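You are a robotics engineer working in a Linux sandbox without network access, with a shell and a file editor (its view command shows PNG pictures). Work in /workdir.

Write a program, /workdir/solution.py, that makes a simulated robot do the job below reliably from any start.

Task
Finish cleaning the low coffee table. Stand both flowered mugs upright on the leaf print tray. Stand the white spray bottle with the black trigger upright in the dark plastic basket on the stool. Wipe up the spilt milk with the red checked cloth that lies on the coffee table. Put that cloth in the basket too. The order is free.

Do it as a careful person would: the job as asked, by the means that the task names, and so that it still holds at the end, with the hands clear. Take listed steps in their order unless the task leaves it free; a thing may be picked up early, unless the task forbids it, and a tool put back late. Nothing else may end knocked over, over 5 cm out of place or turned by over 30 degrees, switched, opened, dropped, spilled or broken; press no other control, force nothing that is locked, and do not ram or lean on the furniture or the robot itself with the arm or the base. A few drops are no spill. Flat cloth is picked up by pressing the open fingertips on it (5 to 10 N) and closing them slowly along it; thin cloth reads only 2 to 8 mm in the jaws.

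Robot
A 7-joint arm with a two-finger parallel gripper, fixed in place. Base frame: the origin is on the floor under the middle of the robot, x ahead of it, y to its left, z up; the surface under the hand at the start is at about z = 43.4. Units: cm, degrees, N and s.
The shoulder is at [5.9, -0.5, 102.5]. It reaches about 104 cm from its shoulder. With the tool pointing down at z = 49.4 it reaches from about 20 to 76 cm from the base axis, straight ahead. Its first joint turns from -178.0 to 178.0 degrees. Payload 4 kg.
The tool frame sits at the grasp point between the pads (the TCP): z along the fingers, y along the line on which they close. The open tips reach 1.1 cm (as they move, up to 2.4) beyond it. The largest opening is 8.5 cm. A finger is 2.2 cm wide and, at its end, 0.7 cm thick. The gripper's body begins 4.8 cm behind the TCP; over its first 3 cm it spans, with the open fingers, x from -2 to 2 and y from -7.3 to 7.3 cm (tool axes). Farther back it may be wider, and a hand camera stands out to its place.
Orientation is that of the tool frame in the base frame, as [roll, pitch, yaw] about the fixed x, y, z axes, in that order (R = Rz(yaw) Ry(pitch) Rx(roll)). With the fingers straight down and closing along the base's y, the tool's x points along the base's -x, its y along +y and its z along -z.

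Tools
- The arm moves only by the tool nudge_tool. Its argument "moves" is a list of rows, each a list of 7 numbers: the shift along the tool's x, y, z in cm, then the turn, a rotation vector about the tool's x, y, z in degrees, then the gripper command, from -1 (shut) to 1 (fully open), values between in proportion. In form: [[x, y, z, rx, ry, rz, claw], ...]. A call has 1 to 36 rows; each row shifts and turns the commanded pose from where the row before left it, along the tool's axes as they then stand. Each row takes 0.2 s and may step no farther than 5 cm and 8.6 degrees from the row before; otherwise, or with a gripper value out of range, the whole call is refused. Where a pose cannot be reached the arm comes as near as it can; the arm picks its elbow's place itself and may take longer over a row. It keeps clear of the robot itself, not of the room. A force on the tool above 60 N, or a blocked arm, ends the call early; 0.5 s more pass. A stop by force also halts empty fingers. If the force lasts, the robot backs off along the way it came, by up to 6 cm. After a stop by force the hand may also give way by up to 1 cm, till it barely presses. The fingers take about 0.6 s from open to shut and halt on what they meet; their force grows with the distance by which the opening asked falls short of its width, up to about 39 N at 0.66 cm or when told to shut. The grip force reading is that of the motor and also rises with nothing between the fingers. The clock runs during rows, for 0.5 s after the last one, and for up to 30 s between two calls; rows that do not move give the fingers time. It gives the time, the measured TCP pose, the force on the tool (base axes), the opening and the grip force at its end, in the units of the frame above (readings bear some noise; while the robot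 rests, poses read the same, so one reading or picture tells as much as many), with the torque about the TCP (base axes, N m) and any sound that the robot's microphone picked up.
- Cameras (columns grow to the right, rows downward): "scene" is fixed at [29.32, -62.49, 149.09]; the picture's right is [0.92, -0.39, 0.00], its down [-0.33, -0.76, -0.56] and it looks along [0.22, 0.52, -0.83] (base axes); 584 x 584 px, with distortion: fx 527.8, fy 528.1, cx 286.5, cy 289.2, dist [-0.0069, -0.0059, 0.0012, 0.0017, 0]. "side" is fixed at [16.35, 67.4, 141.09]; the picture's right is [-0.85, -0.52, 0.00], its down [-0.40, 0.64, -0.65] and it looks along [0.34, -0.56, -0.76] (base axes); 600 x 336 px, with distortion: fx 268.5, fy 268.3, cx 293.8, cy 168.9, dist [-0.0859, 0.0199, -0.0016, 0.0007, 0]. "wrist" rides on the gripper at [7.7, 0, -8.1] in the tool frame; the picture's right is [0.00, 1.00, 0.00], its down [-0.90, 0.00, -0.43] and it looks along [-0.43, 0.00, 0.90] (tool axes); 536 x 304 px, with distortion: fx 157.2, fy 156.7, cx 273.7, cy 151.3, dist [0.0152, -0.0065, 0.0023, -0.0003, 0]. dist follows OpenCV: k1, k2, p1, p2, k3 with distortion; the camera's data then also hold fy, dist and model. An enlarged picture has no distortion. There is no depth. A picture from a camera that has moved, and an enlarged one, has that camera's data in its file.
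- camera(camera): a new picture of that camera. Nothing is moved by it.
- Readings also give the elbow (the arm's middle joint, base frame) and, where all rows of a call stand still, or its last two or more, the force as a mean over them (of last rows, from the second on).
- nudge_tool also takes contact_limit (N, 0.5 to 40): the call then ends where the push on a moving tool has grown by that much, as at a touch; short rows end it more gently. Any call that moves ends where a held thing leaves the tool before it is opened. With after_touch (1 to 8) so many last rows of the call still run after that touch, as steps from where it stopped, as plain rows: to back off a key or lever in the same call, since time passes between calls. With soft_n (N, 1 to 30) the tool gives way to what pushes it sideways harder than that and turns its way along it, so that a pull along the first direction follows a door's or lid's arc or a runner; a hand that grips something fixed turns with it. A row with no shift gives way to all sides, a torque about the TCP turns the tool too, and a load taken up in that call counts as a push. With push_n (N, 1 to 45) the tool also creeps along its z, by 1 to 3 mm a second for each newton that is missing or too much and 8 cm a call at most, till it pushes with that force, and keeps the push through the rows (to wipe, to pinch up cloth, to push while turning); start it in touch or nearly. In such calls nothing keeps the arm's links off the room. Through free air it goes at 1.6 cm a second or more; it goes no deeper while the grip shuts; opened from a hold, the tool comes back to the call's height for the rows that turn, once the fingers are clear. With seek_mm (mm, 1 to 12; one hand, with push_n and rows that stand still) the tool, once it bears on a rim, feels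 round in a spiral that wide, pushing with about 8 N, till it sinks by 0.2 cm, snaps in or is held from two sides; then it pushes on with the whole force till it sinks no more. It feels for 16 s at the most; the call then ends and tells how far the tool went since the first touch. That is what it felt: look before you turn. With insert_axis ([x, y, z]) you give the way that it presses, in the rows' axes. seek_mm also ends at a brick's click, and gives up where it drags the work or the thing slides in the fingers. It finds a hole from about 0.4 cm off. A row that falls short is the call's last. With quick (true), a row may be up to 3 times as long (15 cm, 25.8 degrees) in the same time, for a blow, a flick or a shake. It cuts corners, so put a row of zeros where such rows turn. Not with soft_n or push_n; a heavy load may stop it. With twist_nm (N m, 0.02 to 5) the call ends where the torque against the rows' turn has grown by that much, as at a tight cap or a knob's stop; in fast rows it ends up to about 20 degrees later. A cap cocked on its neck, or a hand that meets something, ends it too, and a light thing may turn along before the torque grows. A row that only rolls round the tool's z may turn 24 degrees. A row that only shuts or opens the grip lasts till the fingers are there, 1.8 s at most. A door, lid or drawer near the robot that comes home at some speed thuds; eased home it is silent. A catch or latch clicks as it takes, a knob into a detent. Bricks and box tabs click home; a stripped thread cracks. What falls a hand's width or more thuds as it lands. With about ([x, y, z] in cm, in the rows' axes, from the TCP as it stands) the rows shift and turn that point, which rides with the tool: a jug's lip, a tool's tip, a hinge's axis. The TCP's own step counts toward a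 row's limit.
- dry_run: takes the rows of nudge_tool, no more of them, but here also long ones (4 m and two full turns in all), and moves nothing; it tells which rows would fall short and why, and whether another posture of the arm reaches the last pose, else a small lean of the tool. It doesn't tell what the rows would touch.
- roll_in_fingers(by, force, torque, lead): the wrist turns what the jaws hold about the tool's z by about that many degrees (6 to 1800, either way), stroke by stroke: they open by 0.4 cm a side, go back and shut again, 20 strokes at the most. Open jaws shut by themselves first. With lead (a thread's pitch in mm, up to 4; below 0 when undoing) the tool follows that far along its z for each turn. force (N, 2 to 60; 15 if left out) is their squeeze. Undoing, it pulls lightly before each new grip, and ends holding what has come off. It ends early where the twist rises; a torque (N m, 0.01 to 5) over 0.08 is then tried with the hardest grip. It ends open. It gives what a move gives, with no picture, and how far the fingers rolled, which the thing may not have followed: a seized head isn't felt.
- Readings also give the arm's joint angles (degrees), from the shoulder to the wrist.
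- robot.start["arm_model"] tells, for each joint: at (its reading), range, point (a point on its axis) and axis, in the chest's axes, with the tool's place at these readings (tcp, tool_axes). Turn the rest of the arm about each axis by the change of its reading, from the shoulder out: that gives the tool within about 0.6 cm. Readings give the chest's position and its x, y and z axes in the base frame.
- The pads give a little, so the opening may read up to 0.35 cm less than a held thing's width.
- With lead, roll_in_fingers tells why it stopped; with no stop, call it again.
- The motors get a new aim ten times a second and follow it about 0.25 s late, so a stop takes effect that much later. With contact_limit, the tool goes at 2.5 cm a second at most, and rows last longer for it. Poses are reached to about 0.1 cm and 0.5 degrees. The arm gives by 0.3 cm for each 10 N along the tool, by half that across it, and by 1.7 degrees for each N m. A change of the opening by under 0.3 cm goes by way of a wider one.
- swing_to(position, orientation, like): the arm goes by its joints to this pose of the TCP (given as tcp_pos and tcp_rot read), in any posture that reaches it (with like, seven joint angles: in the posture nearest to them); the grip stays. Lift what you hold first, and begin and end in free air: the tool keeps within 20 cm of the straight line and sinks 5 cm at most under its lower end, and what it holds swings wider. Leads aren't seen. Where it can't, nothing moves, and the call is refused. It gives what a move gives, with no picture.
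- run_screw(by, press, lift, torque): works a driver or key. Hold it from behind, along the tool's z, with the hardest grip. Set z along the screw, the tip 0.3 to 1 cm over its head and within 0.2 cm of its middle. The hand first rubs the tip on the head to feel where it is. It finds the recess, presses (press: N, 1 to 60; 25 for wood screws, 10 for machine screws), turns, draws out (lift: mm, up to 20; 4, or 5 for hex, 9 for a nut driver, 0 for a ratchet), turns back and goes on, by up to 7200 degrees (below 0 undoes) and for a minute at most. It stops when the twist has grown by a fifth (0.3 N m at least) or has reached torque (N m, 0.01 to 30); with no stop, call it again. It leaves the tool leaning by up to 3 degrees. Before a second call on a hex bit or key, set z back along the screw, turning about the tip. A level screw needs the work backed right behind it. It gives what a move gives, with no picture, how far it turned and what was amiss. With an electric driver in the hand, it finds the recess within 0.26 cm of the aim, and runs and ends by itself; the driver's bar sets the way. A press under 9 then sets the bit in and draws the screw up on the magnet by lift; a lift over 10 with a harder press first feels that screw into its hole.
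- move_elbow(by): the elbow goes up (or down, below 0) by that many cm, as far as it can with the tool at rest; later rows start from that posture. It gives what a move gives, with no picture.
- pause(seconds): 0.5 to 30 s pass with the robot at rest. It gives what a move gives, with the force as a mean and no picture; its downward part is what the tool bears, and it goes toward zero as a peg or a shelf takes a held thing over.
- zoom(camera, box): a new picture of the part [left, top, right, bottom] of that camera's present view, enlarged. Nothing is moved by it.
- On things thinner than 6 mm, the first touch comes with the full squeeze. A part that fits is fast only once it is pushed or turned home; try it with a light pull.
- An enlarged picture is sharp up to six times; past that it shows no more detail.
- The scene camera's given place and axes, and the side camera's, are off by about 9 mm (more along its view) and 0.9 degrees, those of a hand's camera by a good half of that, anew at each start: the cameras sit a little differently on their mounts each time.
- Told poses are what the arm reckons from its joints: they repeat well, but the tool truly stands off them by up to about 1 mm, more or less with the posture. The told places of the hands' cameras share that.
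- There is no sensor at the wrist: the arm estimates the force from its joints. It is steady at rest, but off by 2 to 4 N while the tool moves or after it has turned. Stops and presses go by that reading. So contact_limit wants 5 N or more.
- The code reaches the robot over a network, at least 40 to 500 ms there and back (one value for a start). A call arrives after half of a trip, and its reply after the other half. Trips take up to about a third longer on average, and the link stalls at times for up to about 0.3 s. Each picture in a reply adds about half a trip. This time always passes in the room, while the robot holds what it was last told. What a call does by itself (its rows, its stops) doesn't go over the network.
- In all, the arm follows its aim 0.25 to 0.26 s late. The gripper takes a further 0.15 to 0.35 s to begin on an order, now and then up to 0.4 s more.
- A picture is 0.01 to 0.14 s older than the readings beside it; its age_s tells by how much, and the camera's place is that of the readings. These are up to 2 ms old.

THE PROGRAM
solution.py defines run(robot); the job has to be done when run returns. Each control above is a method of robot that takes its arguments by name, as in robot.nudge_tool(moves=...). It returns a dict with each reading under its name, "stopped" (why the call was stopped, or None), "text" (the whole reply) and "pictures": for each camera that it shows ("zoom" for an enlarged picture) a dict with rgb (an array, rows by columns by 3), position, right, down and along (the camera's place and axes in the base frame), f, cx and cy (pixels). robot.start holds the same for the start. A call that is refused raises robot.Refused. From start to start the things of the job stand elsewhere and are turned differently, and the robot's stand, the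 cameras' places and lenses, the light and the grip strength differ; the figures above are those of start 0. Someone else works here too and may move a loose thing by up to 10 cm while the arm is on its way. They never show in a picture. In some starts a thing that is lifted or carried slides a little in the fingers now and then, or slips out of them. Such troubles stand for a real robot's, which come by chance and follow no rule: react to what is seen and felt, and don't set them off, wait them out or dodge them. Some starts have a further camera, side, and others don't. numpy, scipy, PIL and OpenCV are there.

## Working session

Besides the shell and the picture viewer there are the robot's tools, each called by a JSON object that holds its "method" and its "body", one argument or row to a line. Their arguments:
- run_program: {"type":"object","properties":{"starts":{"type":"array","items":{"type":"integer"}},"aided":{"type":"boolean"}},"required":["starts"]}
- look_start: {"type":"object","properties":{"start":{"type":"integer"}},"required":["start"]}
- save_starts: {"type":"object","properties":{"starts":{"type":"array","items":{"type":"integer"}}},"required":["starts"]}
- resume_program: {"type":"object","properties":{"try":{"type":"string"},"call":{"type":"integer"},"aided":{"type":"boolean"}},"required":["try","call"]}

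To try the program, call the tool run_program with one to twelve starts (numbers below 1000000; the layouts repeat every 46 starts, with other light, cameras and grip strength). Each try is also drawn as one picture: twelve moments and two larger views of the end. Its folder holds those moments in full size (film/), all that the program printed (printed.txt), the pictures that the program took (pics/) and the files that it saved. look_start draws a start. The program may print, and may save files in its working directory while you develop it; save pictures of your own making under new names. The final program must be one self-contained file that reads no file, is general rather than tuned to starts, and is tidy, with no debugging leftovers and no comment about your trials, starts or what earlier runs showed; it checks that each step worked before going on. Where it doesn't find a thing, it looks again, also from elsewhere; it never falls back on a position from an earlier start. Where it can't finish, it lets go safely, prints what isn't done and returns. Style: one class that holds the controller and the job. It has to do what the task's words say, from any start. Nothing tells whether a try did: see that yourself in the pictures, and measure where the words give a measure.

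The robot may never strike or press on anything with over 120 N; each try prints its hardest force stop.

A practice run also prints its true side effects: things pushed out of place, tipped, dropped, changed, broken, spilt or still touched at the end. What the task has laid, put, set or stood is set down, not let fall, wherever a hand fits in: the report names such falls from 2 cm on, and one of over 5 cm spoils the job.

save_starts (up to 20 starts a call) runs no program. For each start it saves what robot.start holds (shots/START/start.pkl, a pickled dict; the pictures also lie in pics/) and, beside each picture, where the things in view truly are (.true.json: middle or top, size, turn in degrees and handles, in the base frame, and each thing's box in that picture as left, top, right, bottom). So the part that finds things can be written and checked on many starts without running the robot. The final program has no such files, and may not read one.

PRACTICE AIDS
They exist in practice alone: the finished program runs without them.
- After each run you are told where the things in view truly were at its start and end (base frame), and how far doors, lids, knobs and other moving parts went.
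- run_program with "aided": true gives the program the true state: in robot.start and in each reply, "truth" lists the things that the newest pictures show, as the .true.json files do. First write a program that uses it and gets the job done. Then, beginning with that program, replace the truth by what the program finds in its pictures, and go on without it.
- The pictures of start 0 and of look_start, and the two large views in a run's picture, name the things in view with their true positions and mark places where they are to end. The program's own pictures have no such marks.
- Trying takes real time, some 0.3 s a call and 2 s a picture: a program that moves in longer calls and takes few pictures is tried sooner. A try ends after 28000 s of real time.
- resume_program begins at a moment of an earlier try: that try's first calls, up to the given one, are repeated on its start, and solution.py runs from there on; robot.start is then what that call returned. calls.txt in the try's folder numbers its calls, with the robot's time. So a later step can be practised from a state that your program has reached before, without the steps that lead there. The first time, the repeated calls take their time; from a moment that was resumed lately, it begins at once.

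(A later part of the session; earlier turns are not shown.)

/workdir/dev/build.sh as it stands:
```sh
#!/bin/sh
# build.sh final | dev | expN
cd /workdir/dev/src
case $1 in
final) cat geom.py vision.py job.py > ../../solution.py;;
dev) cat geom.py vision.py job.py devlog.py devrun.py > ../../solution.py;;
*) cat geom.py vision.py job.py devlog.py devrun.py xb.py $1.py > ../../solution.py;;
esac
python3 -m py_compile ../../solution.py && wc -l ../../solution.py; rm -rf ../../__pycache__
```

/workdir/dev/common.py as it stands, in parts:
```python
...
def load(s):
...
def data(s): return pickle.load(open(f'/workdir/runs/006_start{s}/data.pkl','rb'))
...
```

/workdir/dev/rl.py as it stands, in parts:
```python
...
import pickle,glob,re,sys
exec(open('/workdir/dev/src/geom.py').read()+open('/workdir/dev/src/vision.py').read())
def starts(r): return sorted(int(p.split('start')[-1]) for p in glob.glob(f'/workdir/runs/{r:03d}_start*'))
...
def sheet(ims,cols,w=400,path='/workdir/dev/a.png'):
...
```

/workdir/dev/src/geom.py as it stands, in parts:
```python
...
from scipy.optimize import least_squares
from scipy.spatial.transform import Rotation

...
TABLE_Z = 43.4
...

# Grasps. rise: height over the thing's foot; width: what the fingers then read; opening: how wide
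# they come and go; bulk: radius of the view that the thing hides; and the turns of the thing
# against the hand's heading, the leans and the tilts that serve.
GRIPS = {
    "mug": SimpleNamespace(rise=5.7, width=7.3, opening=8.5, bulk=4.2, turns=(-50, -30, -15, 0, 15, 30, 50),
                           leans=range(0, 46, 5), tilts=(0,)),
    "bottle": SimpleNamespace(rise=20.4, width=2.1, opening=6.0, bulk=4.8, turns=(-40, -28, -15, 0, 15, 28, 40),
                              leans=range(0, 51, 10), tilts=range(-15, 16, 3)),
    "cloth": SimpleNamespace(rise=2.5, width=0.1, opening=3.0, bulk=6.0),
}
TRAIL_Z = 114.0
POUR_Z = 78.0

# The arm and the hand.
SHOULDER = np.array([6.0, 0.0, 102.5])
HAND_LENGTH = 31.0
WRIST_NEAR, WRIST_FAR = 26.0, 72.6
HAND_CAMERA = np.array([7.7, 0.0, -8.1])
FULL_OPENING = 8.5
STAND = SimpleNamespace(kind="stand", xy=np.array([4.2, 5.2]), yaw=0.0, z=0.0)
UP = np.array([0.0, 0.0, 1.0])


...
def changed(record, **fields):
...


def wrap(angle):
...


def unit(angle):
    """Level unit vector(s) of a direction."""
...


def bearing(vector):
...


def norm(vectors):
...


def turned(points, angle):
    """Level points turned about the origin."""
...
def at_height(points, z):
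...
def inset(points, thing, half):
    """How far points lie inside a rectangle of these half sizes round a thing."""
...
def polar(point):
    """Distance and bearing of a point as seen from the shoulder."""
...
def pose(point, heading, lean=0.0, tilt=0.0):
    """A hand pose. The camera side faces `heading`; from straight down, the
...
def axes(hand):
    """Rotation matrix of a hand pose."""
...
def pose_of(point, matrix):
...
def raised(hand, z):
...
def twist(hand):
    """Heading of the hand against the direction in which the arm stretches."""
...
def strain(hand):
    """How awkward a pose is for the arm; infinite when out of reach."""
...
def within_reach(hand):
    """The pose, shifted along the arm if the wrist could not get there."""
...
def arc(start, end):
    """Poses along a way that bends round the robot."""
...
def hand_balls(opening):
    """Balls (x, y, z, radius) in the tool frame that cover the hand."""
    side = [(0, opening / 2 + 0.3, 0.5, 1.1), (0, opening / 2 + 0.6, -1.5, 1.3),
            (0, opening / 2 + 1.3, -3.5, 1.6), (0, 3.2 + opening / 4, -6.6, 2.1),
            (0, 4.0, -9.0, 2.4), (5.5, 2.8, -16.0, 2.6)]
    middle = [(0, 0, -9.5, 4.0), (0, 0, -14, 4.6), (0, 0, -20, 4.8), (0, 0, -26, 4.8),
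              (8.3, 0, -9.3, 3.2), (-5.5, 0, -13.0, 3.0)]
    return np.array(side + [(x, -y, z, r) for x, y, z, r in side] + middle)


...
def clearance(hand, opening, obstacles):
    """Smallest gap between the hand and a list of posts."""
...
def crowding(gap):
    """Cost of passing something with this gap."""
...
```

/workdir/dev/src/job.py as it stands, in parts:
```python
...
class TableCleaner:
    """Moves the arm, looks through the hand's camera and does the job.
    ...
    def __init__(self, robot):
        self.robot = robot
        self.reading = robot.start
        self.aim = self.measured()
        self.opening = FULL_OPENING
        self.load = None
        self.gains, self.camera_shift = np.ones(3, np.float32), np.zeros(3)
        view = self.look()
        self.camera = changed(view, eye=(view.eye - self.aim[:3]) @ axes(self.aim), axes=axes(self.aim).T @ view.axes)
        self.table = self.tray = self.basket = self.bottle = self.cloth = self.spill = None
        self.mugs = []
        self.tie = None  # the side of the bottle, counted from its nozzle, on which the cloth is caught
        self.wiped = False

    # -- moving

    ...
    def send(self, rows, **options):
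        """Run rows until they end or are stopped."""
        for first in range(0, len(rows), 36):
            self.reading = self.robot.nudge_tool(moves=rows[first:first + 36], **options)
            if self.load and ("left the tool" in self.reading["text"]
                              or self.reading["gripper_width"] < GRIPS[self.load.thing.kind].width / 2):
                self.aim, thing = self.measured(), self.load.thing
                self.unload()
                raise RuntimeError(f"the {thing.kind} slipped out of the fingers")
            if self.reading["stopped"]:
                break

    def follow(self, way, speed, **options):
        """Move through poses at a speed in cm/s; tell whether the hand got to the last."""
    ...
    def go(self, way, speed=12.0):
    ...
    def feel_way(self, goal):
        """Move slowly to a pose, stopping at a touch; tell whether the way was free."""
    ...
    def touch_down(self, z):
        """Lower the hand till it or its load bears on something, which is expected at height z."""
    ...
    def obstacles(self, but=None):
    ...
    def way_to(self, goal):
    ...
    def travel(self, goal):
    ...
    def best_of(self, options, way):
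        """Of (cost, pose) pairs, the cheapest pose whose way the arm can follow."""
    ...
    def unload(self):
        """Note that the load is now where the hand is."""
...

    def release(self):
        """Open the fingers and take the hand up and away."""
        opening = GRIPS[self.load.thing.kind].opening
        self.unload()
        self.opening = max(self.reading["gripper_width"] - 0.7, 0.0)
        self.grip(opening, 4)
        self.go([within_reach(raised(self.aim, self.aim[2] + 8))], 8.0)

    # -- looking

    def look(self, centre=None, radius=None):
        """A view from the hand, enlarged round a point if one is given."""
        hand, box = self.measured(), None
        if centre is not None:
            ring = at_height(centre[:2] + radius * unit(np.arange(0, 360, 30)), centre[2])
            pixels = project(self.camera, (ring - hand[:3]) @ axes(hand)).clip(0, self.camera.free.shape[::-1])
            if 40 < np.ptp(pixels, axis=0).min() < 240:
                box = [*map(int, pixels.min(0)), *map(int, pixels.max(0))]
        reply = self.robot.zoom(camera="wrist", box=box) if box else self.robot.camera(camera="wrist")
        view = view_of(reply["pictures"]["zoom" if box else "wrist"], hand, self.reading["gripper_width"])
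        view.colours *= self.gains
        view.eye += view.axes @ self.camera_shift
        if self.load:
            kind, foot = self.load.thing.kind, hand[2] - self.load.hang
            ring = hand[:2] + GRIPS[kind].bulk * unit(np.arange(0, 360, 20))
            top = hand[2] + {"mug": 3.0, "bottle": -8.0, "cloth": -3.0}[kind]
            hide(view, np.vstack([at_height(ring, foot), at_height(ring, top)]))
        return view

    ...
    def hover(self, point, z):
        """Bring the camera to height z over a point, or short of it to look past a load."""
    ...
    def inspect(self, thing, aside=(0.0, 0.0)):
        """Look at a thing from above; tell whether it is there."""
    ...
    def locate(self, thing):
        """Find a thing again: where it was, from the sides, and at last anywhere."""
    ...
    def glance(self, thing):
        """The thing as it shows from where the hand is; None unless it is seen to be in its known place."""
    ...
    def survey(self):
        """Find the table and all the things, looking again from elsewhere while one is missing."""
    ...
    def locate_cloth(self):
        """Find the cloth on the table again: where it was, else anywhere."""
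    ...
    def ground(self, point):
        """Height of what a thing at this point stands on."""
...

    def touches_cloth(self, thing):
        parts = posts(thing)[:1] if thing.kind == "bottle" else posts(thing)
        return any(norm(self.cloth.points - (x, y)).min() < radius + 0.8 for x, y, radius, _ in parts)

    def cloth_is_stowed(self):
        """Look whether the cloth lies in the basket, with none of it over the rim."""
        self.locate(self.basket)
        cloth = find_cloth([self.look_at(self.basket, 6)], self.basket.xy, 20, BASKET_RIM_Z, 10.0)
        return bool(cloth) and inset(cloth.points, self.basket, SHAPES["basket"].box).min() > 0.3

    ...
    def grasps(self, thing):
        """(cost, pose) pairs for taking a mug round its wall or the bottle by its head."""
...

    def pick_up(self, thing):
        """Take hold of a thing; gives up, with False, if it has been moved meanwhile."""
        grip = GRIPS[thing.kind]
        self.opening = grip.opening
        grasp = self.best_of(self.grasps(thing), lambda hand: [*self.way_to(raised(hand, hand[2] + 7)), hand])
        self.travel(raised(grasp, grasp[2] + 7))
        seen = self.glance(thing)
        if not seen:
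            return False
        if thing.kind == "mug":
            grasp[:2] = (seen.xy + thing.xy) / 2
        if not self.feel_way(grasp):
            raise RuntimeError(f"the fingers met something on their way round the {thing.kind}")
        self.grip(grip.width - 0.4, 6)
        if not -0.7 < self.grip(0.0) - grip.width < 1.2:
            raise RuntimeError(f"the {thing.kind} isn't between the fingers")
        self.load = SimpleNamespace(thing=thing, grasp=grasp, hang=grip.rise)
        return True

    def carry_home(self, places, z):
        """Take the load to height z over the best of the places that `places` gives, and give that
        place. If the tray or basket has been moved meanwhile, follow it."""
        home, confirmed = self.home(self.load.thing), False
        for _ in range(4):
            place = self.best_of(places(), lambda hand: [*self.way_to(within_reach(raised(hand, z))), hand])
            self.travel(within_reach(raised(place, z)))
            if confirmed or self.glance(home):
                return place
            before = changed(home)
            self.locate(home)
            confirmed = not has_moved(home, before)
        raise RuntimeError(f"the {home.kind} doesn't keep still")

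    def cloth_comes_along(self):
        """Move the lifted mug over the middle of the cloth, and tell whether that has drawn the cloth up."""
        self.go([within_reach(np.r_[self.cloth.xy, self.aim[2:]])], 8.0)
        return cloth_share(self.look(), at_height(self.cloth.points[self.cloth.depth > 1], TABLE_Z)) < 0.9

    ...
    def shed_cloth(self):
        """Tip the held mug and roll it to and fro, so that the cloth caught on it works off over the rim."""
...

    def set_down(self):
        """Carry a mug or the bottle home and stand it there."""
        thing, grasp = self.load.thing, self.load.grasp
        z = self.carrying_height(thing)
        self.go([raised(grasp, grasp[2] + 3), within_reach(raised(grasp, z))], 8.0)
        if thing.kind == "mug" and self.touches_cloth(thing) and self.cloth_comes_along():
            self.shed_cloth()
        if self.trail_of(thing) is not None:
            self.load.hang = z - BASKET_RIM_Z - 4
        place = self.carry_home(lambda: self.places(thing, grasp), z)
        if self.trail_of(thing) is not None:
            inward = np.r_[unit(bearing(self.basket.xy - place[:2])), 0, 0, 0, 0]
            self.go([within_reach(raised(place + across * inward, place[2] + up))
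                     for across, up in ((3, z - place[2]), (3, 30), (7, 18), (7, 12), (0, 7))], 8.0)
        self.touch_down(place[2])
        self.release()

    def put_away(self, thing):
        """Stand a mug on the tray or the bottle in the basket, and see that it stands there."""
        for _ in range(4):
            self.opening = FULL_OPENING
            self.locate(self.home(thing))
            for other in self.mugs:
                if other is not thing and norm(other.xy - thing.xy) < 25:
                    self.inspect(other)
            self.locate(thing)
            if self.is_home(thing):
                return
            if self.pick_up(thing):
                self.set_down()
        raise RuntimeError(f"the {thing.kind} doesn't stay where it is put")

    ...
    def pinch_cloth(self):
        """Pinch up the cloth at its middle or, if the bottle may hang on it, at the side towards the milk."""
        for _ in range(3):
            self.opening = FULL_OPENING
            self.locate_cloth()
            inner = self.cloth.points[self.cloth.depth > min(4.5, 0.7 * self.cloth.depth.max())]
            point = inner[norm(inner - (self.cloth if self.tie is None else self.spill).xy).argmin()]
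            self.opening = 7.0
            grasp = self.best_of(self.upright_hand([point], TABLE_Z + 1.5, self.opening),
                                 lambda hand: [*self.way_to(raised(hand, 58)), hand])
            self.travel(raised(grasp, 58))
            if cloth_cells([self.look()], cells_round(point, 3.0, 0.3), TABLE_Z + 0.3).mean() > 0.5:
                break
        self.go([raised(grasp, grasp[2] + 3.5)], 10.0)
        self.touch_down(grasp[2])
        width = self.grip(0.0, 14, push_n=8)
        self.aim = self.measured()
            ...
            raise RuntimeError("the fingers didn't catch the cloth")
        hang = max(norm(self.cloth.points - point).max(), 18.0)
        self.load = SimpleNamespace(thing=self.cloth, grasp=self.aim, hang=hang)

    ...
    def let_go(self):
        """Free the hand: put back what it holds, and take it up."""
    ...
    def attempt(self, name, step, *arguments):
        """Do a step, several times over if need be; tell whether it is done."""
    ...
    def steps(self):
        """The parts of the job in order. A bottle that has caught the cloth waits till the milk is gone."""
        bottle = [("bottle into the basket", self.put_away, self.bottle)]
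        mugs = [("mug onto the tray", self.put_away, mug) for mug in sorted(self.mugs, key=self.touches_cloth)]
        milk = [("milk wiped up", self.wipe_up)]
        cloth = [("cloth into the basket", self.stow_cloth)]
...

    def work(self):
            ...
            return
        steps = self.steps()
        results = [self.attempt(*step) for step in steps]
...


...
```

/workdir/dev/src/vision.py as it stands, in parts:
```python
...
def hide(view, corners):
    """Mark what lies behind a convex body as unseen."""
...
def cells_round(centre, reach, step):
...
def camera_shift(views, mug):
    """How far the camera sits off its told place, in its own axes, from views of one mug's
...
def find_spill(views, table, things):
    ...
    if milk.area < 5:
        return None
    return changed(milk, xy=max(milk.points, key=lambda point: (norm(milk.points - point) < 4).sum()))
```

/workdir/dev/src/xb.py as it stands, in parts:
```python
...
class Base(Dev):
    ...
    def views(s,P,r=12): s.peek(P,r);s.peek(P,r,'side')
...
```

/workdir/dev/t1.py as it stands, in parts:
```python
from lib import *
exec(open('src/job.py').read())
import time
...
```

```bash
cd /workdir/dev; python3 - <<'E'
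exec(open('rl.py').read())
d=pickle.load(open('/workdir/runs/019_start5/data.pkl','rb'))
L=[x for x in d if x['cam']=='wrist' and x['n']>57]
for t in L[0]['truth']:
    if 'mug' in t['name']: print(t)
d2=pickle.load(open('/workdir/runs/026_start23/data.pkl','rb'))
for t in d2[-1]['truth']+d2[-2]['truth']:
    if 'spray' in t['name']: print(t)
print([(x['n'],x['tag'][-30:]) for x in L[:8]])
sheet([np.uint8(255*(x['pic']['rgb']/255.)**.75) for x in L[:4]],4,330)
E
```

```text
{'name': 'flowered mug', 'centre': [61.2, 2.8, 46.7], 'size': [11.2, 7.3, 8.5], 'yaw': -10.0, 'tilt': 86, 'foot_top_z': [41.5, 51.9], 'handles': [[65.7, 1.4, 45.6]]}
{'name': 'flowered mug', 'centre': [48.7, 31.8, 47.7], 'size': [11.2, 7.3, 8.5], 'yaw': 114.0, 'tilt': 0, 'foot_top_z': [43.4, 51.9], 'handles': [[46.7, 36.3, 48.2]]}
{'name': 'spray bottle', 'centre': [68.4, 37.0, 101.7], 'size': [8.8, 8.8, 17.2], 'yaw': 151.0, 'tilt': 44, 'foot_top_z': [91.4, 112.0]}
{'name': 'black spray nozzle', 'centre': [67.1, 28.8, 112.3], 'handles': [[67.0, 28.8, 112.3]], 'moves': 'turns', 'axis': [0.83, -0.45, 0.32], 'pivot': [66.9, 28.9, 112.2], 'now': 90.0, 'shut_open': [0.0, 90.0]}
{'name': 'spray head', 'centre': [67.7, 35.4, 103.8], 'size': [8.9, 3.4, 20.8], 'yaw': 151.0, 'tilt': 44, 'foot_top_z': [93.8, 113.7]}
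{'name': 'black spray trigger', 'centre': [67.9, 30.9, 109.4], 'handles': [[68.9, 31.0, 109.0]], 'moves': 'turns', 'axis': [0.18, 0.77, 0.61], 'pivot': [65.9, 30.0, 111.1], 'now': -0.0, 'shut_open': [0.0, 22.0]}
{'name': 'spray bottle', 'centre': [67.1, 37.2, 101.8], 'size': [8.8, 8.8, 17.2], 'yaw': 152.0, 'tilt': 42, 'foot_top_z': [91.5, 112.1]}
{'name': 'black spray nozzle', 'centre': [66.3, 29.1, 112.4], 'handles': [[66.3, 29.1, 112.4]], 'moves': 'turns', 'axis': [0.85, -0.45, 0.28], 'pivot': [66.2, 29.1, 112.4], 'now': 90.0, 'shut_open': [0.0, 90.0]}
{'name': 'spray head', 'centre': [66.5, 35.7, 103.9], 'size': [8.9, 3.4, 20.8], 'yaw': 152.0, 'tilt': 42, 'foot_top_z': [93.9, 113.9]}
{'name': 'black spray trigger', 'centre': [67.0, 31.2, 109.6], 'handles': [[68.0, 31.3, 109.0]], 'moves': 'turns', 'axis': [0.2, 0.77, 0.61], 'pivot': [65.1, 30.2, 111.4], 'now': -0.0, 'shut_open': [0.0, 22.0]}
[(62, 'xpr>/inspect/look_at/look/look'), (65, 'xpr>/inspect/look_at/look/look'), (68, 'xpr>/inspect/look_at/look/look'), (71, 'xpr>/inspect/look_at/look/look'), (75, 'ut_away/locate/sweep/look/look'), (77, 'ut_away/locate/sweep/look/look'), (79, 'ut_away/locate/sweep/look/look'), (81, 'ut_away/locate/sweep/look/look')]
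```

View /workdir/dev/a.png

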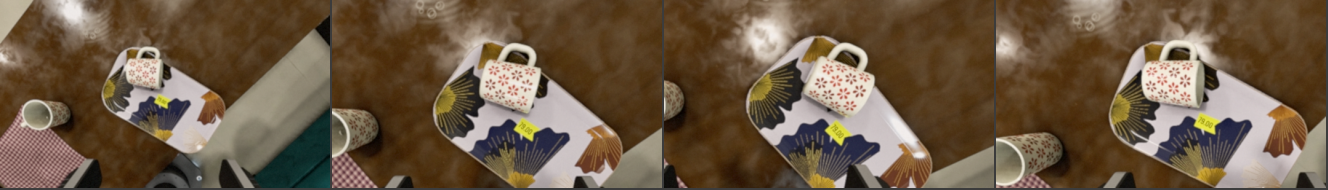

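```bash
cd /workdir/dev; cp src/job.py job_before_ctx5.py; python3 - <<'E'
import re
s=open('src/job.py').read()
def rep(a,b,n=1):
    global s
    assert s.count(a)==n,(a,s.count(a));s=s.replace(a,b)
def cut(a,b,new):
    global s
    i=s.index(a);j=s.index(b,i);s=s[:i]+new+s[j:]
rep('GRIPS[self.load.thing.kind].width / 2','self.load.grip.width / 2')
cut('    def release(self):','    # -- looking','''    def release(self):
        """Open the fingers and take the hand back and up."""
        opening = self.load.grip.opening
        self.unload()
        self.opening = max(self.reading["gripper_width"] - 0.7, 0.0)
        self.grip(opening, 4)
        back = self.aim - np.r_[axes(self.aim)[:, 2], 0, 0, 0] * (7.0 if abs(self.aim[4]) > 55 else 0.0)
        self.go([within_reach(back), within_reach(raised(back, self.aim[2] + 8))], 8.0)

''')
rep('''            kind, foot = self.load.thing.kind, hand[2] - self.load.hang
            ring = hand[:2] + GRIPS[kind].bulk * unit(np.arange(0, 360, 20))
            top = hand[2] + {"mug": 3.0, "bottle": -8.0, "cloth": -3.0}[kind]
            hide(view, np.vstack([at_height(ring, foot), at_height(ring, top)]))
''','''            radius, top = BULK[self.load.thing.kind]
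            ring = hand[:2] + radius * unit(np.arange(0, 360, 20))
            hide(view, np.vstack([at_height(ring, hand[2] - self.load.hang), at_height(ring, hand[2] + top)]))
''')
rep('''    def touches_cloth(self, thing):''','''    def touches_cloth(self, thing, gap=0.8):''')
rep('radius + 0.8 for x, y, radius, _ in parts)\n','''radius + gap for x, y, radius, _ in parts)

    def free_spot(self, near, room, reach=(42, 62), taken=()):
        """A point of the table with room round it, at a distance within `reach`, and as near as may be."""
        points = cells_round(self.table.xy, 60, 2).reshape(-1, 2)
        taken = KDTree(np.vstack([self.obstacles()[:, :2], self.tray.xy, self.spill.points, *taken]))
        gap = np.minimum(inset(points, self.table, self.table.half), taken.query(points)[0])
        distance = norm(points - SHOULDER[:2])
        return points[((room - gap).clip(0) + abs(distance - distance.clip(*reach)) + 0.1 * norm(points - near)).argmin()]
''')
cut('    def pick_up(self, thing):','    def carry_home','''    def rated(self, hand, opening, but=None):
        """Cost of a pose, for the arm and for the things round the hand."""
        cost = strain(hand)
        return cost + crowding(clearance(hand, opening, self.obstacles(but))) if cost < np.inf else cost

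    def approach(self, options, grip):
        """Bring the open hand over the best of (cost, pose) pairs, and give that pose."""
        self.opening = grip.opening
        grasp = self.best_of(options, lambda hand: [*self.way_to(raised(hand, hand[2] + 7)), hand])
        self.travel(raised(grasp, grasp[2] + 7))
        return grasp

    def take_hold(self, thing, grip, grasp):
        if not self.feel_way(grasp) and self.aim[2] > grasp[2] + 1.5:
            raise RuntimeError(f"the fingers met something on their way round the {thing.kind}")
        self.grip(grip.width - 0.4, 6)
        if not -0.7 < self.grip(0.0) - grip.width < 1.2:
            raise RuntimeError(f"the {thing.kind} isn't between the fingers")
        self.load = SimpleNamespace(thing=thing, grip=grip, grasp=grasp, hang=grip.rise)

    def pick_up(self, thing, options):
        """Take hold of an upright thing; gives up, with False, if it has been moved meanwhile."""
        grasp = self.approach(options, GRIPS[thing.kind])
        seen = self.glance(thing)
        if seen:
            if thing.kind == "mug":
                grasp[:2] = (seen.xy + thing.xy) / 2
            self.take_hold(thing, GRIPS[thing.kind], grasp)
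        return bool(seen)

    def put_down(self, spot, rise, heading, lean):
        """Set the load down on the table, with the hand's heading as near as may be to the given one."""
        hands = [pose([*spot, TABLE_Z + rise], heading + turn, lean) for turn in range(-180, 180, 10)]
        options = [(self.rated(hand, FULL_OPENING) + 0.04 * abs(hand[3] - heading), hand) for hand in hands]
        place = self.best_of(options, self.way_to)
        self.travel(raised(place, place[2] + 4))
        self.touch_down(place[2])
        self.release()

''')
cut('    def cloth_comes_along','    def set_down','''    def tumble(self, spot):
        """Tip the held mug mouth downward over a spot and roll it to and fro, so that a cloth
        caught on its wall works off over the rim."""
        def tipped(lean):
            return within_reach(pose([*spot, TUMBLE_WRIST_Z - HAND_LENGTH * unit(lean)[0]], polar(spot)[1], lean))

        self.go(arc(within_reach(raised(self.aim, 70)), tipped(20)), 10.0)
        for sense in (1, -1):
            for lean, rolls in ((110, (165, -330, 330, -165)), (150, (90, -180, 90)), (20, ())):
                self.go([tipped(step) for step in np.linspace(self.aim[4], lean, 9)], 20.0)
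                self.send([[0, 0, 0, 0, 0, float(sense * step), -1] for roll in rolls
                           for step in np.diff(np.linspace(0, roll, abs(roll) // 22 + 2))])
        self.go([within_reach(pose([*spot, 60], polar(spot)[1], self.load.grasp[4]))])
        self.cloth.xy = spot

    def free_mug(self, mug):
        """Stand a mug clear of the cloth, working the cloth off it if it comes along."""
        grip = GRIPS["mug"]
        while self.tumbles < MOST_TUMBLES:
            self.opening = FULL_OPENING
            self.locate_cloth()
            self.locate(mug)
            if not self.touches_cloth(mug, 3.5):
                return
            away = bearing(mug.xy - self.cloth.points[norm(self.cloth.points - mug.xy) < 12].mean(0))
            hands = [pose([*mug.xy, mug.z + grip.rise], mug.yaw + side - turn, lean)
                     for side, turn, lean in itertools.product((0, 180), grip.turns, grip.leans)]
            if self.pick_up(mug, [(self.rated(hand, grip.opening, mug) + 0.3 * hand[4] - 8 * unit(hand[3] - away)[0], hand)
                                  for hand in hands]):
                self.tumbles += 1
                taken, heading = self.cloth.points, self.aim[3]
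                if self.tumbles > 0 and self.tie is None:
                    self.tumble(self.free_spot(mug.xy, 24, (56, 72)))
                    taken = cells_round(self.cloth.xy, 14, 2).reshape(-1, 2)
                spot = self.free_spot(mug.xy, 15, taken=[taken])
                heading += bearing(spot - self.cloth.xy) - away
                self.put_down(spot, grip.rise, heading, self.load.grasp[4])
        raise RuntimeError("the cloth is caught on the mug")

    def stand_up(self, thing, fallen):
        """Take a fallen thing across its axis and stand it on a free spot. If the hand can't
        come at it in the right way for that, lay it there with its top towards the robot."""
        grip = FALLEN_GRIPS[thing.kind]
        point = at_height(fallen.xy + grip.rise * unit(fallen.yaw), self.ground(fallen.xy) + grip.height)

        def upended(hand):
            """The lean at which the hand stands the thing down, and how far that leaves it from upright."""
            lean = hand[4] + 90 * unit(hand[3] - fallen.yaw)[0]
            return np.clip(lean, *grip.leans), abs(lean - np.clip(lean, *grip.leans))

        hands = [pose(point, fallen.yaw + side, -over * unit(side)[0], tilt)
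                 for side, over, tilt in itertools.product((0, 180), grip.over_top, range(-30, 31, 6))]
        grasp = self.approach([(self.rated(hand, grip.opening, thing) + 0.3 * upended(hand)[1] + 0.1 * abs(hand[5])
                                + 0.03 * abs(upended(hand)[0] - 60), hand) for hand in hands], grip)
        self.take_hold(thing, grip, grasp)
        spot, (lean, miss) = self.free_spot(thing.xy, 16, (52, 64), self.cloth_on_table()), upended(grasp)
        if miss > 12:
            self.put_down(spot, grip.height, polar(spot)[1] + 180 + grasp[3] - fallen.yaw, grasp[4])
        else:
            self.go([within_reach(pose(point + up * UP, grasp[3], 0.4 * grasp[4] + 0.6 * lean)) for up in (13, 26)], 8.0)
            self.put_down(spot, grip.rise, grasp[3], lean)

''')
rep('if self.pick_up(thing):','if self.pick_up(thing, self.grasps(thing)):')
rep('''        if thing.kind == "mug" and self.touches_cloth(thing) and self.cloth_comes_along():
            self.shed_cloth()
''','')
rep('SimpleNamespace(thing=self.cloth, grasp=self.aim, hang=hang)','SimpleNamespace(thing=self.cloth, grip=GRIPS["cloth"], grasp=self.aim, hang=hang)')
rep('        hang = max(norm(self.cloth.points - point).max(), 18.0)\n','        hang = max(norm(self.cloth.points - point).max(), 18.0 if self.cloth.depth.max() > 9 else 32.0)\n')
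rep('''    def cloth_is_stowed(self):''','''    def cloth_on_table(self):
        return [self.cloth.points] if self.ground(self.cloth.xy) == TABLE_Z else []

    def cloth_is_stowed(self):''')
rep('        self.wiped = False\n','        self.tumbles = -1\n        self.wiped = False\n')
rep('''        mugs = [("mug onto the tray", self.put_away, mug) for mug in sorted(self.mugs, key=self.touches_cloth)]
''','''        mugs = []
        for mug in sorted(self.mugs, key=self.touches_cloth):
            mugs += [("mug off the cloth", self.free_mug, mug)] * self.touches_cloth(mug)
            mugs += [("mug onto the tray", self.put_away, mug)]
''')
cut('        steps = self.steps()','\n\ndef run','''        steps, done = self.steps(), []
        for name, step, *things in steps:
            done.append(self.attempt(name, step, *things))
            if step == self.free_mug and not done[-1]:
                break
        for worked, (name, step, *things) in itertools.zip_longest(done, steps):
            if not worked or (step == self.put_away and not self.attempt(name, step, *things)):
                print(f"Not done: {name}")
''')
open('src/job.py','w').write(s)

s=open('src/geom.py').read()
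rep('from scipy.spatial.transform','from scipy.spatial import KDTree\nfrom scipy.spatial.transform')
cut('# Grasps.','# The arm and the hand','''# Grasps. rise: height over the thing's foot; width: what the fingers then read; opening: how wide
# they come and go; and the turns of the thing against the hand's heading, the leans and the tilts that serve.
GRIPS = {
    "mug": SimpleNamespace(rise=5.7, width=7.3, opening=8.5, turns=(-50, -30, -15, 0, 15, 30, 50),
                           leans=range(0, 46, 5), tilts=(0,)),
    "bottle": SimpleNamespace(rise=20.4, width=2.1, opening=6.0, turns=(-40, -28, -15, 0, 15, 28, 40),
                              leans=range(0, 51, 10), tilts=range(-15, 16, 3)),
    "cloth": SimpleNamespace(rise=2.5, width=0.1, opening=3.0),
}
# Grasps on things that lie. height: of the hand over the ground; over_top: how far it may lean over
# the thing's top; leans: the least and the greatest lean at which it can stand the thing on the table.
FALLEN_GRIPS = {
    "mug": SimpleNamespace(rise=5.7, width=7.3, opening=8.5, height=3.9, over_top=range(-20, 46, 5), leans=(-46, 68)),
    "bottle": SimpleNamespace(rise=16.2, width=3.3, opening=6.0, height=3.9, over_top=range(-20, 26, 5), leans=(-85, 98)),
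}
# Radius of the view that a held thing hides, and the height of its top over the fingers.
BULK = {"mug": (4.2, 3.0), "bottle": (4.8, -8.0), "cloth": (6.0, -3.0)}
TRAIL_Z = 114.0
TUMBLE_WRIST_Z = 116.0
MOST_TUMBLES = 3

''')
rep('(0, 0, -26, 4.8),\n','(0, 0, -26, 4.8), (0, 0, -32, 5.5),\n')
open('src/geom.py','w').write(s)
s=open('src/vision.py').read()
rep('''    return changed(milk, xy=max(milk.points, key=lambda point: (norm(milk.points - point) < 4).sum()))''','''    middle = max(milk.points, key=lambda point: (norm(milk.points - point) < 4).sum())
    return changed(milk, xy=middle, points=milk.points[norm(milk.points - middle) < 7])''')
open('src/vision.py','w').write(s)
E
cat > src/exp16.py <<'E'
O=[]
def lying(J):
    out=[]
    for t in J:
        if t['name']=='flowered mug' and t['tilt']>45:
            c=np.array(t['centre']);h=np.array(t['handles'][0])-c;n=unit(t['yaw']+90);a=n*np.sign(h[:2]@n)
            h[:2]-=(h[:2]@n)*n;c=c-1.95*h/norm(h)
            out.append(SimpleNamespace(kind='mug',xy=c[:2]-4.25*a,yaw=bearing(a),mid=c,tilt=t['tilt']))
        if t['name']=='spray bottle' and t['tilt']>45:
            for z in [x for x in J if x['name']=='black spray nozzle']:
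                c=np.array(t['centre']);u=np.array(z['centre'])-c-5.9*np.array(z['axis']);u/=norm(u)
                out.append(SimpleNamespace(kind='bottle',xy=(c-8.6*u)[:2],yaw=bearing(u),mid=c+2*u,tilt=t['tilt']))
    return out
class Exp(Base):
    def knock(s,t,R,ontray):
        s.opening=8.5;s.locate(t)
        if not s.pick_up(t,s.grasps(t)): s.locate(t);s.pick_up(t,s.grasps(t))
        g=s.load.grasp;s.go([within_reach(raised(g,g[2]+14))])
        P=s.tray.xy+turned(R.uniform(-1,1,2)*(10,5),s.tray.yaw) if ontray else s.free_spot(s.table.xy+turned(R.uniform(-1,1,2)*s.table.half,s.table.yaw),16,(45,76),[s.cloth.points]*int(R.integers(2))+s.used)
        s.used.append(P);mug=t.kind=='mug';opts=[]
        for k in range(200):
            d=R.uniform(0,360);h=pose([*P,0],polar(P)[1]+R.uniform(-100,100),g[4])
            if mug: d=h[3]+180*R.integers(2)
            M=Rotation.from_rotvec(np.r_[unit(d+90),0]*(48 if mug else 42),degrees=True).as_matrix()@axes(h)
            h=pose_of(np.r_[P+(0 if mug else 3)*unit(d),(52.5 if ontray else 51) if mug else 62.5],M)
            if -50<h[4]<75: opts.append((s.rated(h,8.5)*.1+R.uniform(0,1),h))
        h=s.best_of(opts,s.way_to);s.travel(within_reach(raised(h,76)));s.go([h]);s.unload();s.grip(8.5,2);s.follow([within_reach(raised(h,76))],10)
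    def fallen(s,t):
        s.opening=8.5;s.hover(t.xy,86);s.look()
        f=[f for f in lying(s.robot.D[-1]['truth']) if f.kind==t.kind and norm(f.mid[:2]-t.xy)<16]
        return min(f,key=lambda f:norm(f.mid[:2]-t.xy)) if f else None
    def work(s):
        R=np.random.default_rng(int(abs(s.cams['scene']['position'][0])*100));s.survey();s.used=[]
        for t,ontray in ((s.mugs[0],True),(s.mugs[1],False),(s.bottle,False)):
            try:
                s.knock(t,R,ontray);f=s.fallen(t);o=[t.kind]
                if f:
                    t.xy=f.mid[:2];o+=[round(polar(t.xy)[0]),round(wrap(f.yaw-polar(t.xy)[1]))]
                    for a in ((0,-15,15) if t.kind=='mug' else (0,)):
                        s.hover(t.xy+a*unit(f.yaw),78 if a else 82);s.look(f.mid,16);s.robot.D[-1].update(gains=s.gains,shift=s.camera_shift.copy(),fallen=f,aside=a,ground=s.ground(t.xy))
                for k in range(2):
                    if f: t.xy=f.mid[:2];s.stand_up(t,f);o.append(s.last);f=s.fallen(t)
                o.append('LYING' if f else s.inspect(t));print(*o)
            except RuntimeError as e: print(t.kind,e);s.let_go()
    def release(s):
        s.last=[round(x) for x in(twist(s.load.grasp),*s.load.grasp[4:],twist(s.aim),s.aim[4])];s.views(s.aim[:3],18);TableCleaner.release(s)
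    def take_hold(s,t,g,h):
        try: super().take_hold(t,g,h)
        finally:
            if g is not GRIPS[t.kind]: s.views(s.aim[:3],14)
E
sh build.sh exp16
```

```text
1489 ../../solution.py
```

{"method": "run_program", "body": {
  "starts": [1,2,4,6,7,8,11,12],
  "aided": true
}}

```text
start 1: the program ran to its end; ended at 174 s after 105 calls; force stops 0; side effects: flowered mug was let fall 5 cm into its place; picture: runs/027_start1/film.png
truly, at the start (base frame, cm): flowered mug middle [67.3, -17.5, 47.7], turned -119.0 degrees; leaf print tray top [34.0, -20.8, 43.7], turned -87.0 degrees; flowered mug middle [75.0, 3.1, 47.7], turned -157.0 degrees; spray bottle middle [26.2, 20.0, 52.0], turned 90.0 degrees; plastic basket top [47.8, 50.1, 45.3], turned 92.0 degrees; checked cloth middle [52.8, 15.2, 43.5], its own corners [[66.2, 1.5, 43.5], [66.6, 27.5, 43.5], [40.3, 28.3, 43.5], [39.9, 2.2, 43.5]], 100% lying open; plastic basket middle [47.8, 50.1, 50.7], turned 92.0 degrees; leaf print tray middle [34.0, -20.8, 44.2], turned -87.0 degrees
truly, at the end (base frame, cm): flowered mug middle [62.5, -15.3, 47.7], turned -125.0 degrees; leaf print tray top [33.9, -20.8, 43.7], turned -87.0 degrees; flowered mug middle [28.9, -15.5, 48.0], turned -163.0 degrees; spray bottle middle [72.4, -37.2, 52.0], turned -26.0 degrees; plastic basket top [47.8, 50.1, 45.3], turned 92.0 degrees; checked cloth middle [52.8, 15.2, 43.5], its own corners [[66.2, 1.5, 43.5], [66.6, 27.5, 43.5], [40.3, 28.3, 43.5], [39.9, 2.2, 43.5]], 100% lying open; plastic basket middle [47.8, 50.1, 50.7], turned 92.0 degrees; black spray nozzle middle [67.1, -34.6, 64.0], turned to 90.0 degrees (shut 0.0, open 90.0); black spray trigger middle [68.1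, -35.1, 60.6], turned to -0.0 degrees (shut 0.0, open 22.0); spray head middle [71.7, -36.8, 54.6], turned -26.0 degrees; leaf print tray middle [33.9, -20.8, 44.2], turned -87.0 degrees
truly, parts that move: black spray nozzle turns from 0 (shut) to 90 (open) degrees: 90 at the start, 90 to 90 on the way, 90 at the end; black spray trigger turns from 0 (shut) to 22 (open) degrees: -0 at the start, -0 to -0 on the way, -0 at the end
mug True
mug True
bottle False

start 2: the program ran to its end; ended at 175 s after 113 calls; force stops 0; side effects: none; picture: runs/027_start2/film.png
truly, at the start (base frame, cm): flowered mug middle [49.6, 47.3, 47.7], turned 169.0 degrees; leaf print tray top [73.3, 42.2, 43.7], turned 78.0 degrees; flowered mug middle [47.8, 32.1, 47.7], turned -41.0 degrees; spray bottle middle [77.0, 7.3, 52.0], turned -90.0 degrees; plastic basket top [62.9, -32.4, 45.3], turned 14.0 degrees; checked cloth middle [57.2, 4.8, 43.5], its own corners [[43.8, 18.5, 43.5], [43.4, -7.5, 43.5], [69.7, -8.3, 43.5], [70.1, 17.8, 43.5]], 100% lying open; plastic basket middle [62.9, -32.4, 50.7], turned 14.0 degrees
truly, at the end (base frame, cm): flowered mug middle [72.6, 36.8, 48.0], turned -160.0 degrees; leaf print tray top [73.3, 42.2, 43.7], turned 78.0 degrees; flowered mug middle [43.8, 40.0, 47.7], turned -29.0 degrees; spray bottle middle [61.0, 65.0, 52.0], turned -145.0 degrees; plastic basket top [62.9, -32.4, 45.3], turned 14.0 degrees; checked cloth middle [57.2, 4.8, 43.5], its own corners [[43.8, 18.5, 43.5], [43.4, -7.5, 43.5], [69.7, -8.3, 43.5], [70.1, 17.8, 43.5]], 100% lying open; plastic basket middle [62.9, -32.4, 50.7], turned 14.0 degrees; spray head middle [61.6, 65.5, 54.6], turned -145.0 degrees; black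 spray nozzle middle [65.8, 68.5, 64.0], turned to 90.0 degrees (shut 0.0, open 90.0); black spray trigger middle [64.9, 67.8, 60.6], turned to -0.0 degrees (shut 0.0, open 22.0)
truly, parts that move: black spray nozzle turns from 0 (shut) to 90 (open) degrees: 90 at the start, 90 to 90 on the way, 90 at the end; black spray trigger turns from 0 (shut) to 22 (open) degrees: -0 at the start, -0 to -0 on the way, -0 at the end
mug True
mug True
bottle False

start 4: the program ran to its end; ended at 144 s after 91 calls; force stops 0; side effects: none; picture: runs/027_start4/film.png
truly, at the start (base frame, cm): flowered mug middle [74.1, 18.8, 47.7], turned -126.0 degrees; leaf print tray top [58.9, -9.1, 43.7], turned 130.0 degrees; flowered mug middle [61.1, 37.8, 47.7], turned -78.0 degrees; spray bottle middle [20.4, 26.2, 52.0], turned 135.0 degrees; plastic basket top [0.1, 72.5, 45.3], turned 48.0 degrees; checked cloth middle [26.7, 48.1, 43.5], its own corners [[45.8, 47.9, 43.5], [27.6, 66.5, 43.5], [8.5, 48.5, 43.5], [26.7, 29.8, 43.5]], 100% lying open; plastic basket middle [0.1, 72.5, 50.7], turned 48.0 degrees; spray head middle [21.0, 25.7, 54.6], turned 135.0 degrees; black spray nozzle middle [24.6, 22.0, 64.0], turned to 90.0 degrees (shut 0.0, open 90.0); black spray trigger middle [23.8, 22.8, 60.6], turned to -0.0 degrees (shut 0.0, open 22.0)
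truly, at the end (base frame, cm): flowered mug middle [57.8, -9.2, 48.0], turned 155.0 degrees; leaf print tray top [58.9, -9.1, 43.7], turned 130.0 degrees; flowered mug middle [61.1, 37.8, 47.7], turned -78.0 degrees; spray bottle middle [91.6, 3.1, 52.0], turned -4.0 degrees; plastic basket top [0.1, 72.5, 45.3], turned 48.0 degrees; checked cloth middle [26.7, 48.1, 43.5], its own corners [[45.8, 47.9, 43.5], [27.6, 66.5, 43.5], [8.5, 48.5, 43.5], [26.7, 29.8, 43.5]], 100% lying open; plastic basket middle [0.1, 72.5, 50.7], turned 48.0 degrees; black spray nozzle middle [85.7, 3.5, 64.0], turned to 90.0 degrees (shut 0.0, open 90.0); black spray trigger middle [86.8, 3.4, 60.6], turned to -0.0 degrees (shut 0.0, open 22.0); spray head middle [90.8, 3.2, 54.6], turned -4.0 degrees; leaf print tray middle [58.9, -9.1, 44.2], turned 130.0 degrees
truly, parts that move: black spray nozzle turns from 0 (shut) to 90 (open) degrees: 90 at the start, 90 to 90 on the way, 90 at the end; black spray trigger turns from 0 (shut) to 22 (open) degrees: -0 at the start, -0 to -0 on the way, -0 at the end
mug True
mug the arm can't get there
bottle False

start 6: the program ran to its end; ended at 220 s after 137 calls; force stops 0; side effects: flowered mug was let fall 4 cm into its place; picture: runs/027_start6/film.png
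truly, at the start (base frame, cm): flowered mug middle [48.4, 61.3, 47.7], turned 67.0 degrees; leaf print tray top [65.0, 41.5, 43.7], turned 175.0 degrees; flowered mug middle [36.6, 46.9, 47.7], turned 157.0 degrees; spray bottle middle [72.0, -0.5, 52.0], turned -90.0 degrees; plastic basket top [59.2, -36.2, 45.3], turned 8.0 degrees; checked cloth middle [52.1, -0.2, 43.5], its own corners [[38.8, 13.5, 43.5], [38.4, -12.5, 43.5], [64.7, -13.2, 43.5], [65.1, 12.8, 43.5]], 100% lying open; plastic basket middle [59.2, -36.2, 50.7], turned 8.0 degrees; black spray nozzle middle [72.0, 5.4, 64.0], turned to 90.0 degrees (shut 0.0, open 90.0); black spray trigger middle [72.0, 4.3, 60.6], turned to -0.0 degrees (shut 0.0, open 22.0); spray head middle [72.0, 0.3, 54.6], turned -90.0 degrees
truly, at the end (base frame, cm): flowered mug middle [60.7, 45.3, 47.8], turned 56.0 degrees; leaf print tray top [65.0, 41.5, 43.7], turned 175.0 degrees; flowered mug middle [37.6, 56.5, 47.7], turned 78.0 degrees; spray bottle middle [44.8, 50.5, 52.7], turned 69.0 degrees; plastic basket top [59.2, -36.2, 45.3], turned 8.0 degrees; checked cloth middle [52.1, -0.2, 43.5], its own corners [[38.8, 13.5, 43.5], [38.4, -12.5, 43.5], [64.7, -13.2, 43.5], [65.1, 12.8, 43.5]], 100% lying open; plastic basket middle [59.2, -36.2, 50.7], turned 8.0 degrees; black spray nozzle middle [39.6, 46.1, 64.2], turned to 90.0 degrees (shut 0.0, open 90.0); black spray trigger middle [40.8, 46.8, 61.0], turned to -0.0 degrees (shut 0.0, open 22.0); spray head middle [43.8, 50.0, 55.2], turned 69.0 degrees
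truly, parts that move: black spray nozzle turns from 0 (shut) to 90 (open) degrees: 90 at the start, 90 to 90 on the way, 90 at the end; black spray trigger turns from 0 (shut) to 22 (open) degrees: -0 at the start, -0 to -0 on the way, -0 at the end
mug False
mug 79 119 [118, -30, -18, 66, 60] True
bottle False

start 7: the program ran to its end; ended at 163 s after 91 calls; force stops 0; side effects: none; picture: runs/027_start7/film.png
truly, at the start (base frame, cm): flowered mug middle [68.3, 13.5, 47.7], turned 166.0 degrees; leaf print tray top [78.8, -22.3, 43.7], turned 16.0 degrees; flowered mug middle [52.5, 1.4, 47.7], turned -110.0 degrees; spray bottle middle [52.2, -49.6, 52.0], turned -135.0 degrees; plastic basket top [7.7, -70.1, 45.3], turned -135.0 degrees; checked cloth middle [29.7, -44.0, 43.5], its own corners [[29.9, -24.9, 43.5], [11.2, -43.1, 43.5], [29.3, -62.2, 43.5], [48.0, -44.0, 43.5]], 100% lying open; plastic basket middle [7.7, -70.1, 50.7], turned -135.0 degrees; black spray nozzle middle [56.4, -45.4, 64.0], turned to 90.0 degrees (shut 0.0, open 90.0); spray head middle [52.7, -49.1, 54.6], turned -135.0 degrees; black spray trigger middle [55.6, -46.2, 60.6], turned to -0.0 degrees (shut 0.0, open 22.0)
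truly, at the end (base frame, cm): flowered mug middle [68.3, 13.5, 47.7], turned 166.0 degrees; leaf print tray top [78.8, -22.3, 43.7], turned 16.0 degrees; flowered mug middle [79.2, -25.7, 48.0], turned -148.0 degrees; spray bottle middle [93.4, 8.5, 52.0], turned -1.0 degrees; plastic basket top [7.7, -70.1, 45.3], turned -135.0 degrees; checked cloth middle [29.7, -44.0, 43.5], its own corners [[29.9, -24.9, 43.5], [11.2, -43.1, 43.5], [29.3, -62.2, 43.5], [48.0, -44.0, 43.5]], 100% lying open; plastic basket middle [7.7, -70.1, 50.7], turned -135.0 degrees; black spray nozzle middle [87.5, 8.7, 64.0], turned to 90.0 degrees (shut 0.0, open 90.0); black spray trigger middle [88.6, 8.7, 60.6], turned to -0.0 degrees (shut 0.0, open 22.0); spray head middle [92.7, 8.6, 54.6], turned -1.0 degrees; leaf print tray middle [78.8, -22.3, 44.2], turned 16.0 degrees
truly, parts that move: black spray nozzle turns from 0 (shut) to 90 (open) degrees: 90 at the start, 90 to 90 on the way, 90 at the end; black spray trigger turns from 0 (shut) to 22 (open) degrees: -0 at the start, -0 to -0 on the way, -0 at the end
mug True
mug the arm can't get there
bottle False

start 8: the program ran to its end; ended at 211 s after 115 calls; force stops 0; side effects: none; picture: runs/027_start8/film.png
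truly, at the start (base frame, cm): flowered mug middle [48.6, 44.4, 47.7], turned 153.0 degrees; leaf print tray top [71.5, 45.3, 43.7], turned 86.0 degrees; flowered mug middle [49.1, 32.2, 47.7], turned 16.0 degrees; spray bottle middle [82.0, 17.9, 52.0], turned -90.0 degrees; plastic basket top [67.8, -34.4, 45.3], turned 79.0 degrees; checked cloth middle [62.2, 4.8, 43.5], its own corners [[48.8, 18.5, 43.5], [48.4, -7.5, 43.5], [74.7, -8.3, 43.5], [75.1, 17.8, 43.5]], 100% lying open; plastic basket middle [67.8, -34.4, 50.7], turned 79.0 degrees
truly, at the end (base frame, cm): flowered mug middle [70.0, 39.6, 48.0], turned 171.0 degrees; leaf print tray top [71.5, 45.3, 43.7], turned 86.0 degrees; flowered mug middle [45.5, 55.6, 47.7], turned -36.0 degrees; spray bottle middle [57.2, 45.4, 52.0], turned -143.0 degrees; plastic basket top [67.8, -34.4, 45.3], turned 79.0 degrees; checked cloth middle [62.2, 4.8, 43.5], its own corners [[48.8, 18.5, 43.5], [48.4, -7.5, 43.5], [74.7, -8.3, 43.5], [75.1, 17.8, 43.5]], 100% lying open; plastic basket middle [67.8, -34.4, 50.7], turned 79.0 degrees; spray head middle [57.9, 45.9, 54.6], turned -143.0 degrees; black spray nozzle middle [62.0, 49.0, 64.0], turned to 90.0 degrees (shut 0.0, open 90.0); black spray trigger middle [61.1, 48.3, 60.6], turned to -0.0 degrees (shut 0.0, open 22.0)
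truly, parts that move: black spray nozzle turns from 0 (shut) to 90 (open) degrees: 90 at the start, 90 to 90 on the way, 90 at the end; black spray trigger turns from 0 (shut) to 22 (open) degrees: -0 at the start, -0 to -0 on the way, -0 at the end
mug True
mug True
bottle False

start 11: the program ran to its end; ended at 237 s after 153 calls; force stops 0; side effects: none; picture: runs/027_start11/film.png
truly, at the start (base frame, cm): flowered mug middle [85.1, 3.0, 47.7], turned -130.0 degrees; leaf print tray top [50.8, 11.2, 43.7], turned -5.0 degrees; flowered mug middle [66.4, 41.9, 47.7], turned -157.0 degrees; spray bottle middle [26.3, 27.4, 52.0], turned 135.0 degrees; plastic basket top [10.3, 62.7, 45.3], turned -138.0 degrees; checked cloth middle [40.8, 41.0, 43.5], its own corners [[59.9, 40.8, 43.5], [41.8, 59.5, 43.5], [22.7, 41.4, 43.5], [40.8, 22.7, 43.5]], 100% lying open; plastic basket middle [10.3, 62.7, 50.7], turned -138.0 degrees; black spray nozzle middle [30.5, 23.2, 64.0], turned to 90.0 degrees (shut 0.0, open 90.0); spray head middle [26.8, 26.9, 54.6], turned 135.0 degrees; black spray trigger middle [29.7, 24.0, 60.6], turned to -0.0 degrees (shut 0.0, open 22.0)
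truly, at the end (base frame, cm): flowered mug middle [67.8, -10.5, 47.7], turned 124.0 degrees; leaf print tray top [50.8, 11.2, 43.7], turned -5.0 degrees; flowered mug middle [59.7, 13.8, 48.0], turned -168.0 degrees; spray bottle middle [87.0, -11.1, 52.0], turned 176.0 degrees; plastic basket top [10.3, 62.7, 45.3], turned -138.0 degrees; checked cloth middle [40.8, 41.0, 43.5], its own corners [[59.9, 40.8, 43.5], [41.8, 59.5, 43.5], [22.7, 41.4, 43.5], [40.8, 22.7, 43.5]], 100% lying open; plastic basket middle [10.3, 62.7, 50.7], turned -138.0 degrees; spray head middle [87.8, -11.2, 54.6], turned 176.0 degrees; black spray nozzle middle [93.0, -11.5, 64.0], turned to 90.0 degrees (shut 0.0, open 90.0); black spray trigger middle [91.8, -11.4, 60.6], turned to -0.0 degrees (shut 0.0, open 22.0)
truly, parts that move: black spray nozzle turns from 0 (shut) to 90 (open) degrees: 90 at the start, 90 to 90 on the way, 90 at the end; black spray trigger turns from 0 (shut) to 22 (open) degrees: -0 at the start, -0 to -0 on the way, -0 at the end
mug True
mug 68 78 [77, -25, -18, 56, 65] True
bottle True

start 12: the program ran to its end; ended at 182 s after 123 calls; force stops 0; side effects: flowered mug was let fall 5 cm into its place; picture: runs/027_start12/film.png
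truly, at the start (base frame, cm): flowered mug middle [52.7, 66.4, 47.7], turned 113.0 degrees; leaf print tray top [75.6, 41.7, 43.7], turned 100.0 degrees; flowered mug middle [43.0, 32.4, 47.7], turned 23.0 degrees; spray bottle middle [85.8, 5.0, 52.0], turned -90.0 degrees; plastic basket top [68.5, -28.5, 45.3], turned 9.0 degrees; checked cloth middle [62.2, 9.8, 43.5], its own corners [[48.8, 23.5, 43.5], [48.4, -2.5, 43.5], [74.7, -3.3, 43.5], [75.1, 22.8, 43.5]], 100% lying open; plastic basket middle [68.5, -28.5, 50.7], turned 9.0 degrees
truly, at the end (base frame, cm): flowered mug middle [48.4, 38.0, 47.7], turned 65.0 degrees; leaf print tray top [75.6, 41.7, 43.7], turned 100.0 degrees; flowered mug middle [78.8, 48.0, 47.8], turned -30.0 degrees; spray bottle middle [49.0, 71.9, 52.0], turned -91.0 degrees; checked cloth middle [62.2, 9.8, 43.5], its own corners [[48.8, 23.5, 43.5], [48.4, -2.5, 43.5], [74.7, -3.3, 43.5], [75.1, 22.8, 43.5]], 100% lying open; plastic basket middle [68.5, -28.5, 50.7], turned 9.0 degrees; spray head middle [49.0, 72.7, 54.6], turned -91.0 degrees; black spray nozzle middle [49.1, 77.8, 64.0], turned to 90.0 degrees (shut 0.0, open 90.0); black spray trigger middle [49.1, 76.7, 60.6], turned to -0.0 degrees (shut 0.0, open 22.0)
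truly, parts that move: black spray nozzle turns from 0 (shut) to 90 (open) degrees: 90 at the start, 90 to 90 on the way, 90 at the end; black spray trigger turns from 0 (shut) to 22 (open) degrees: -0 at the start, -0 to -0 on the way, -0 at the end
mug False
mug True
bottle True
```

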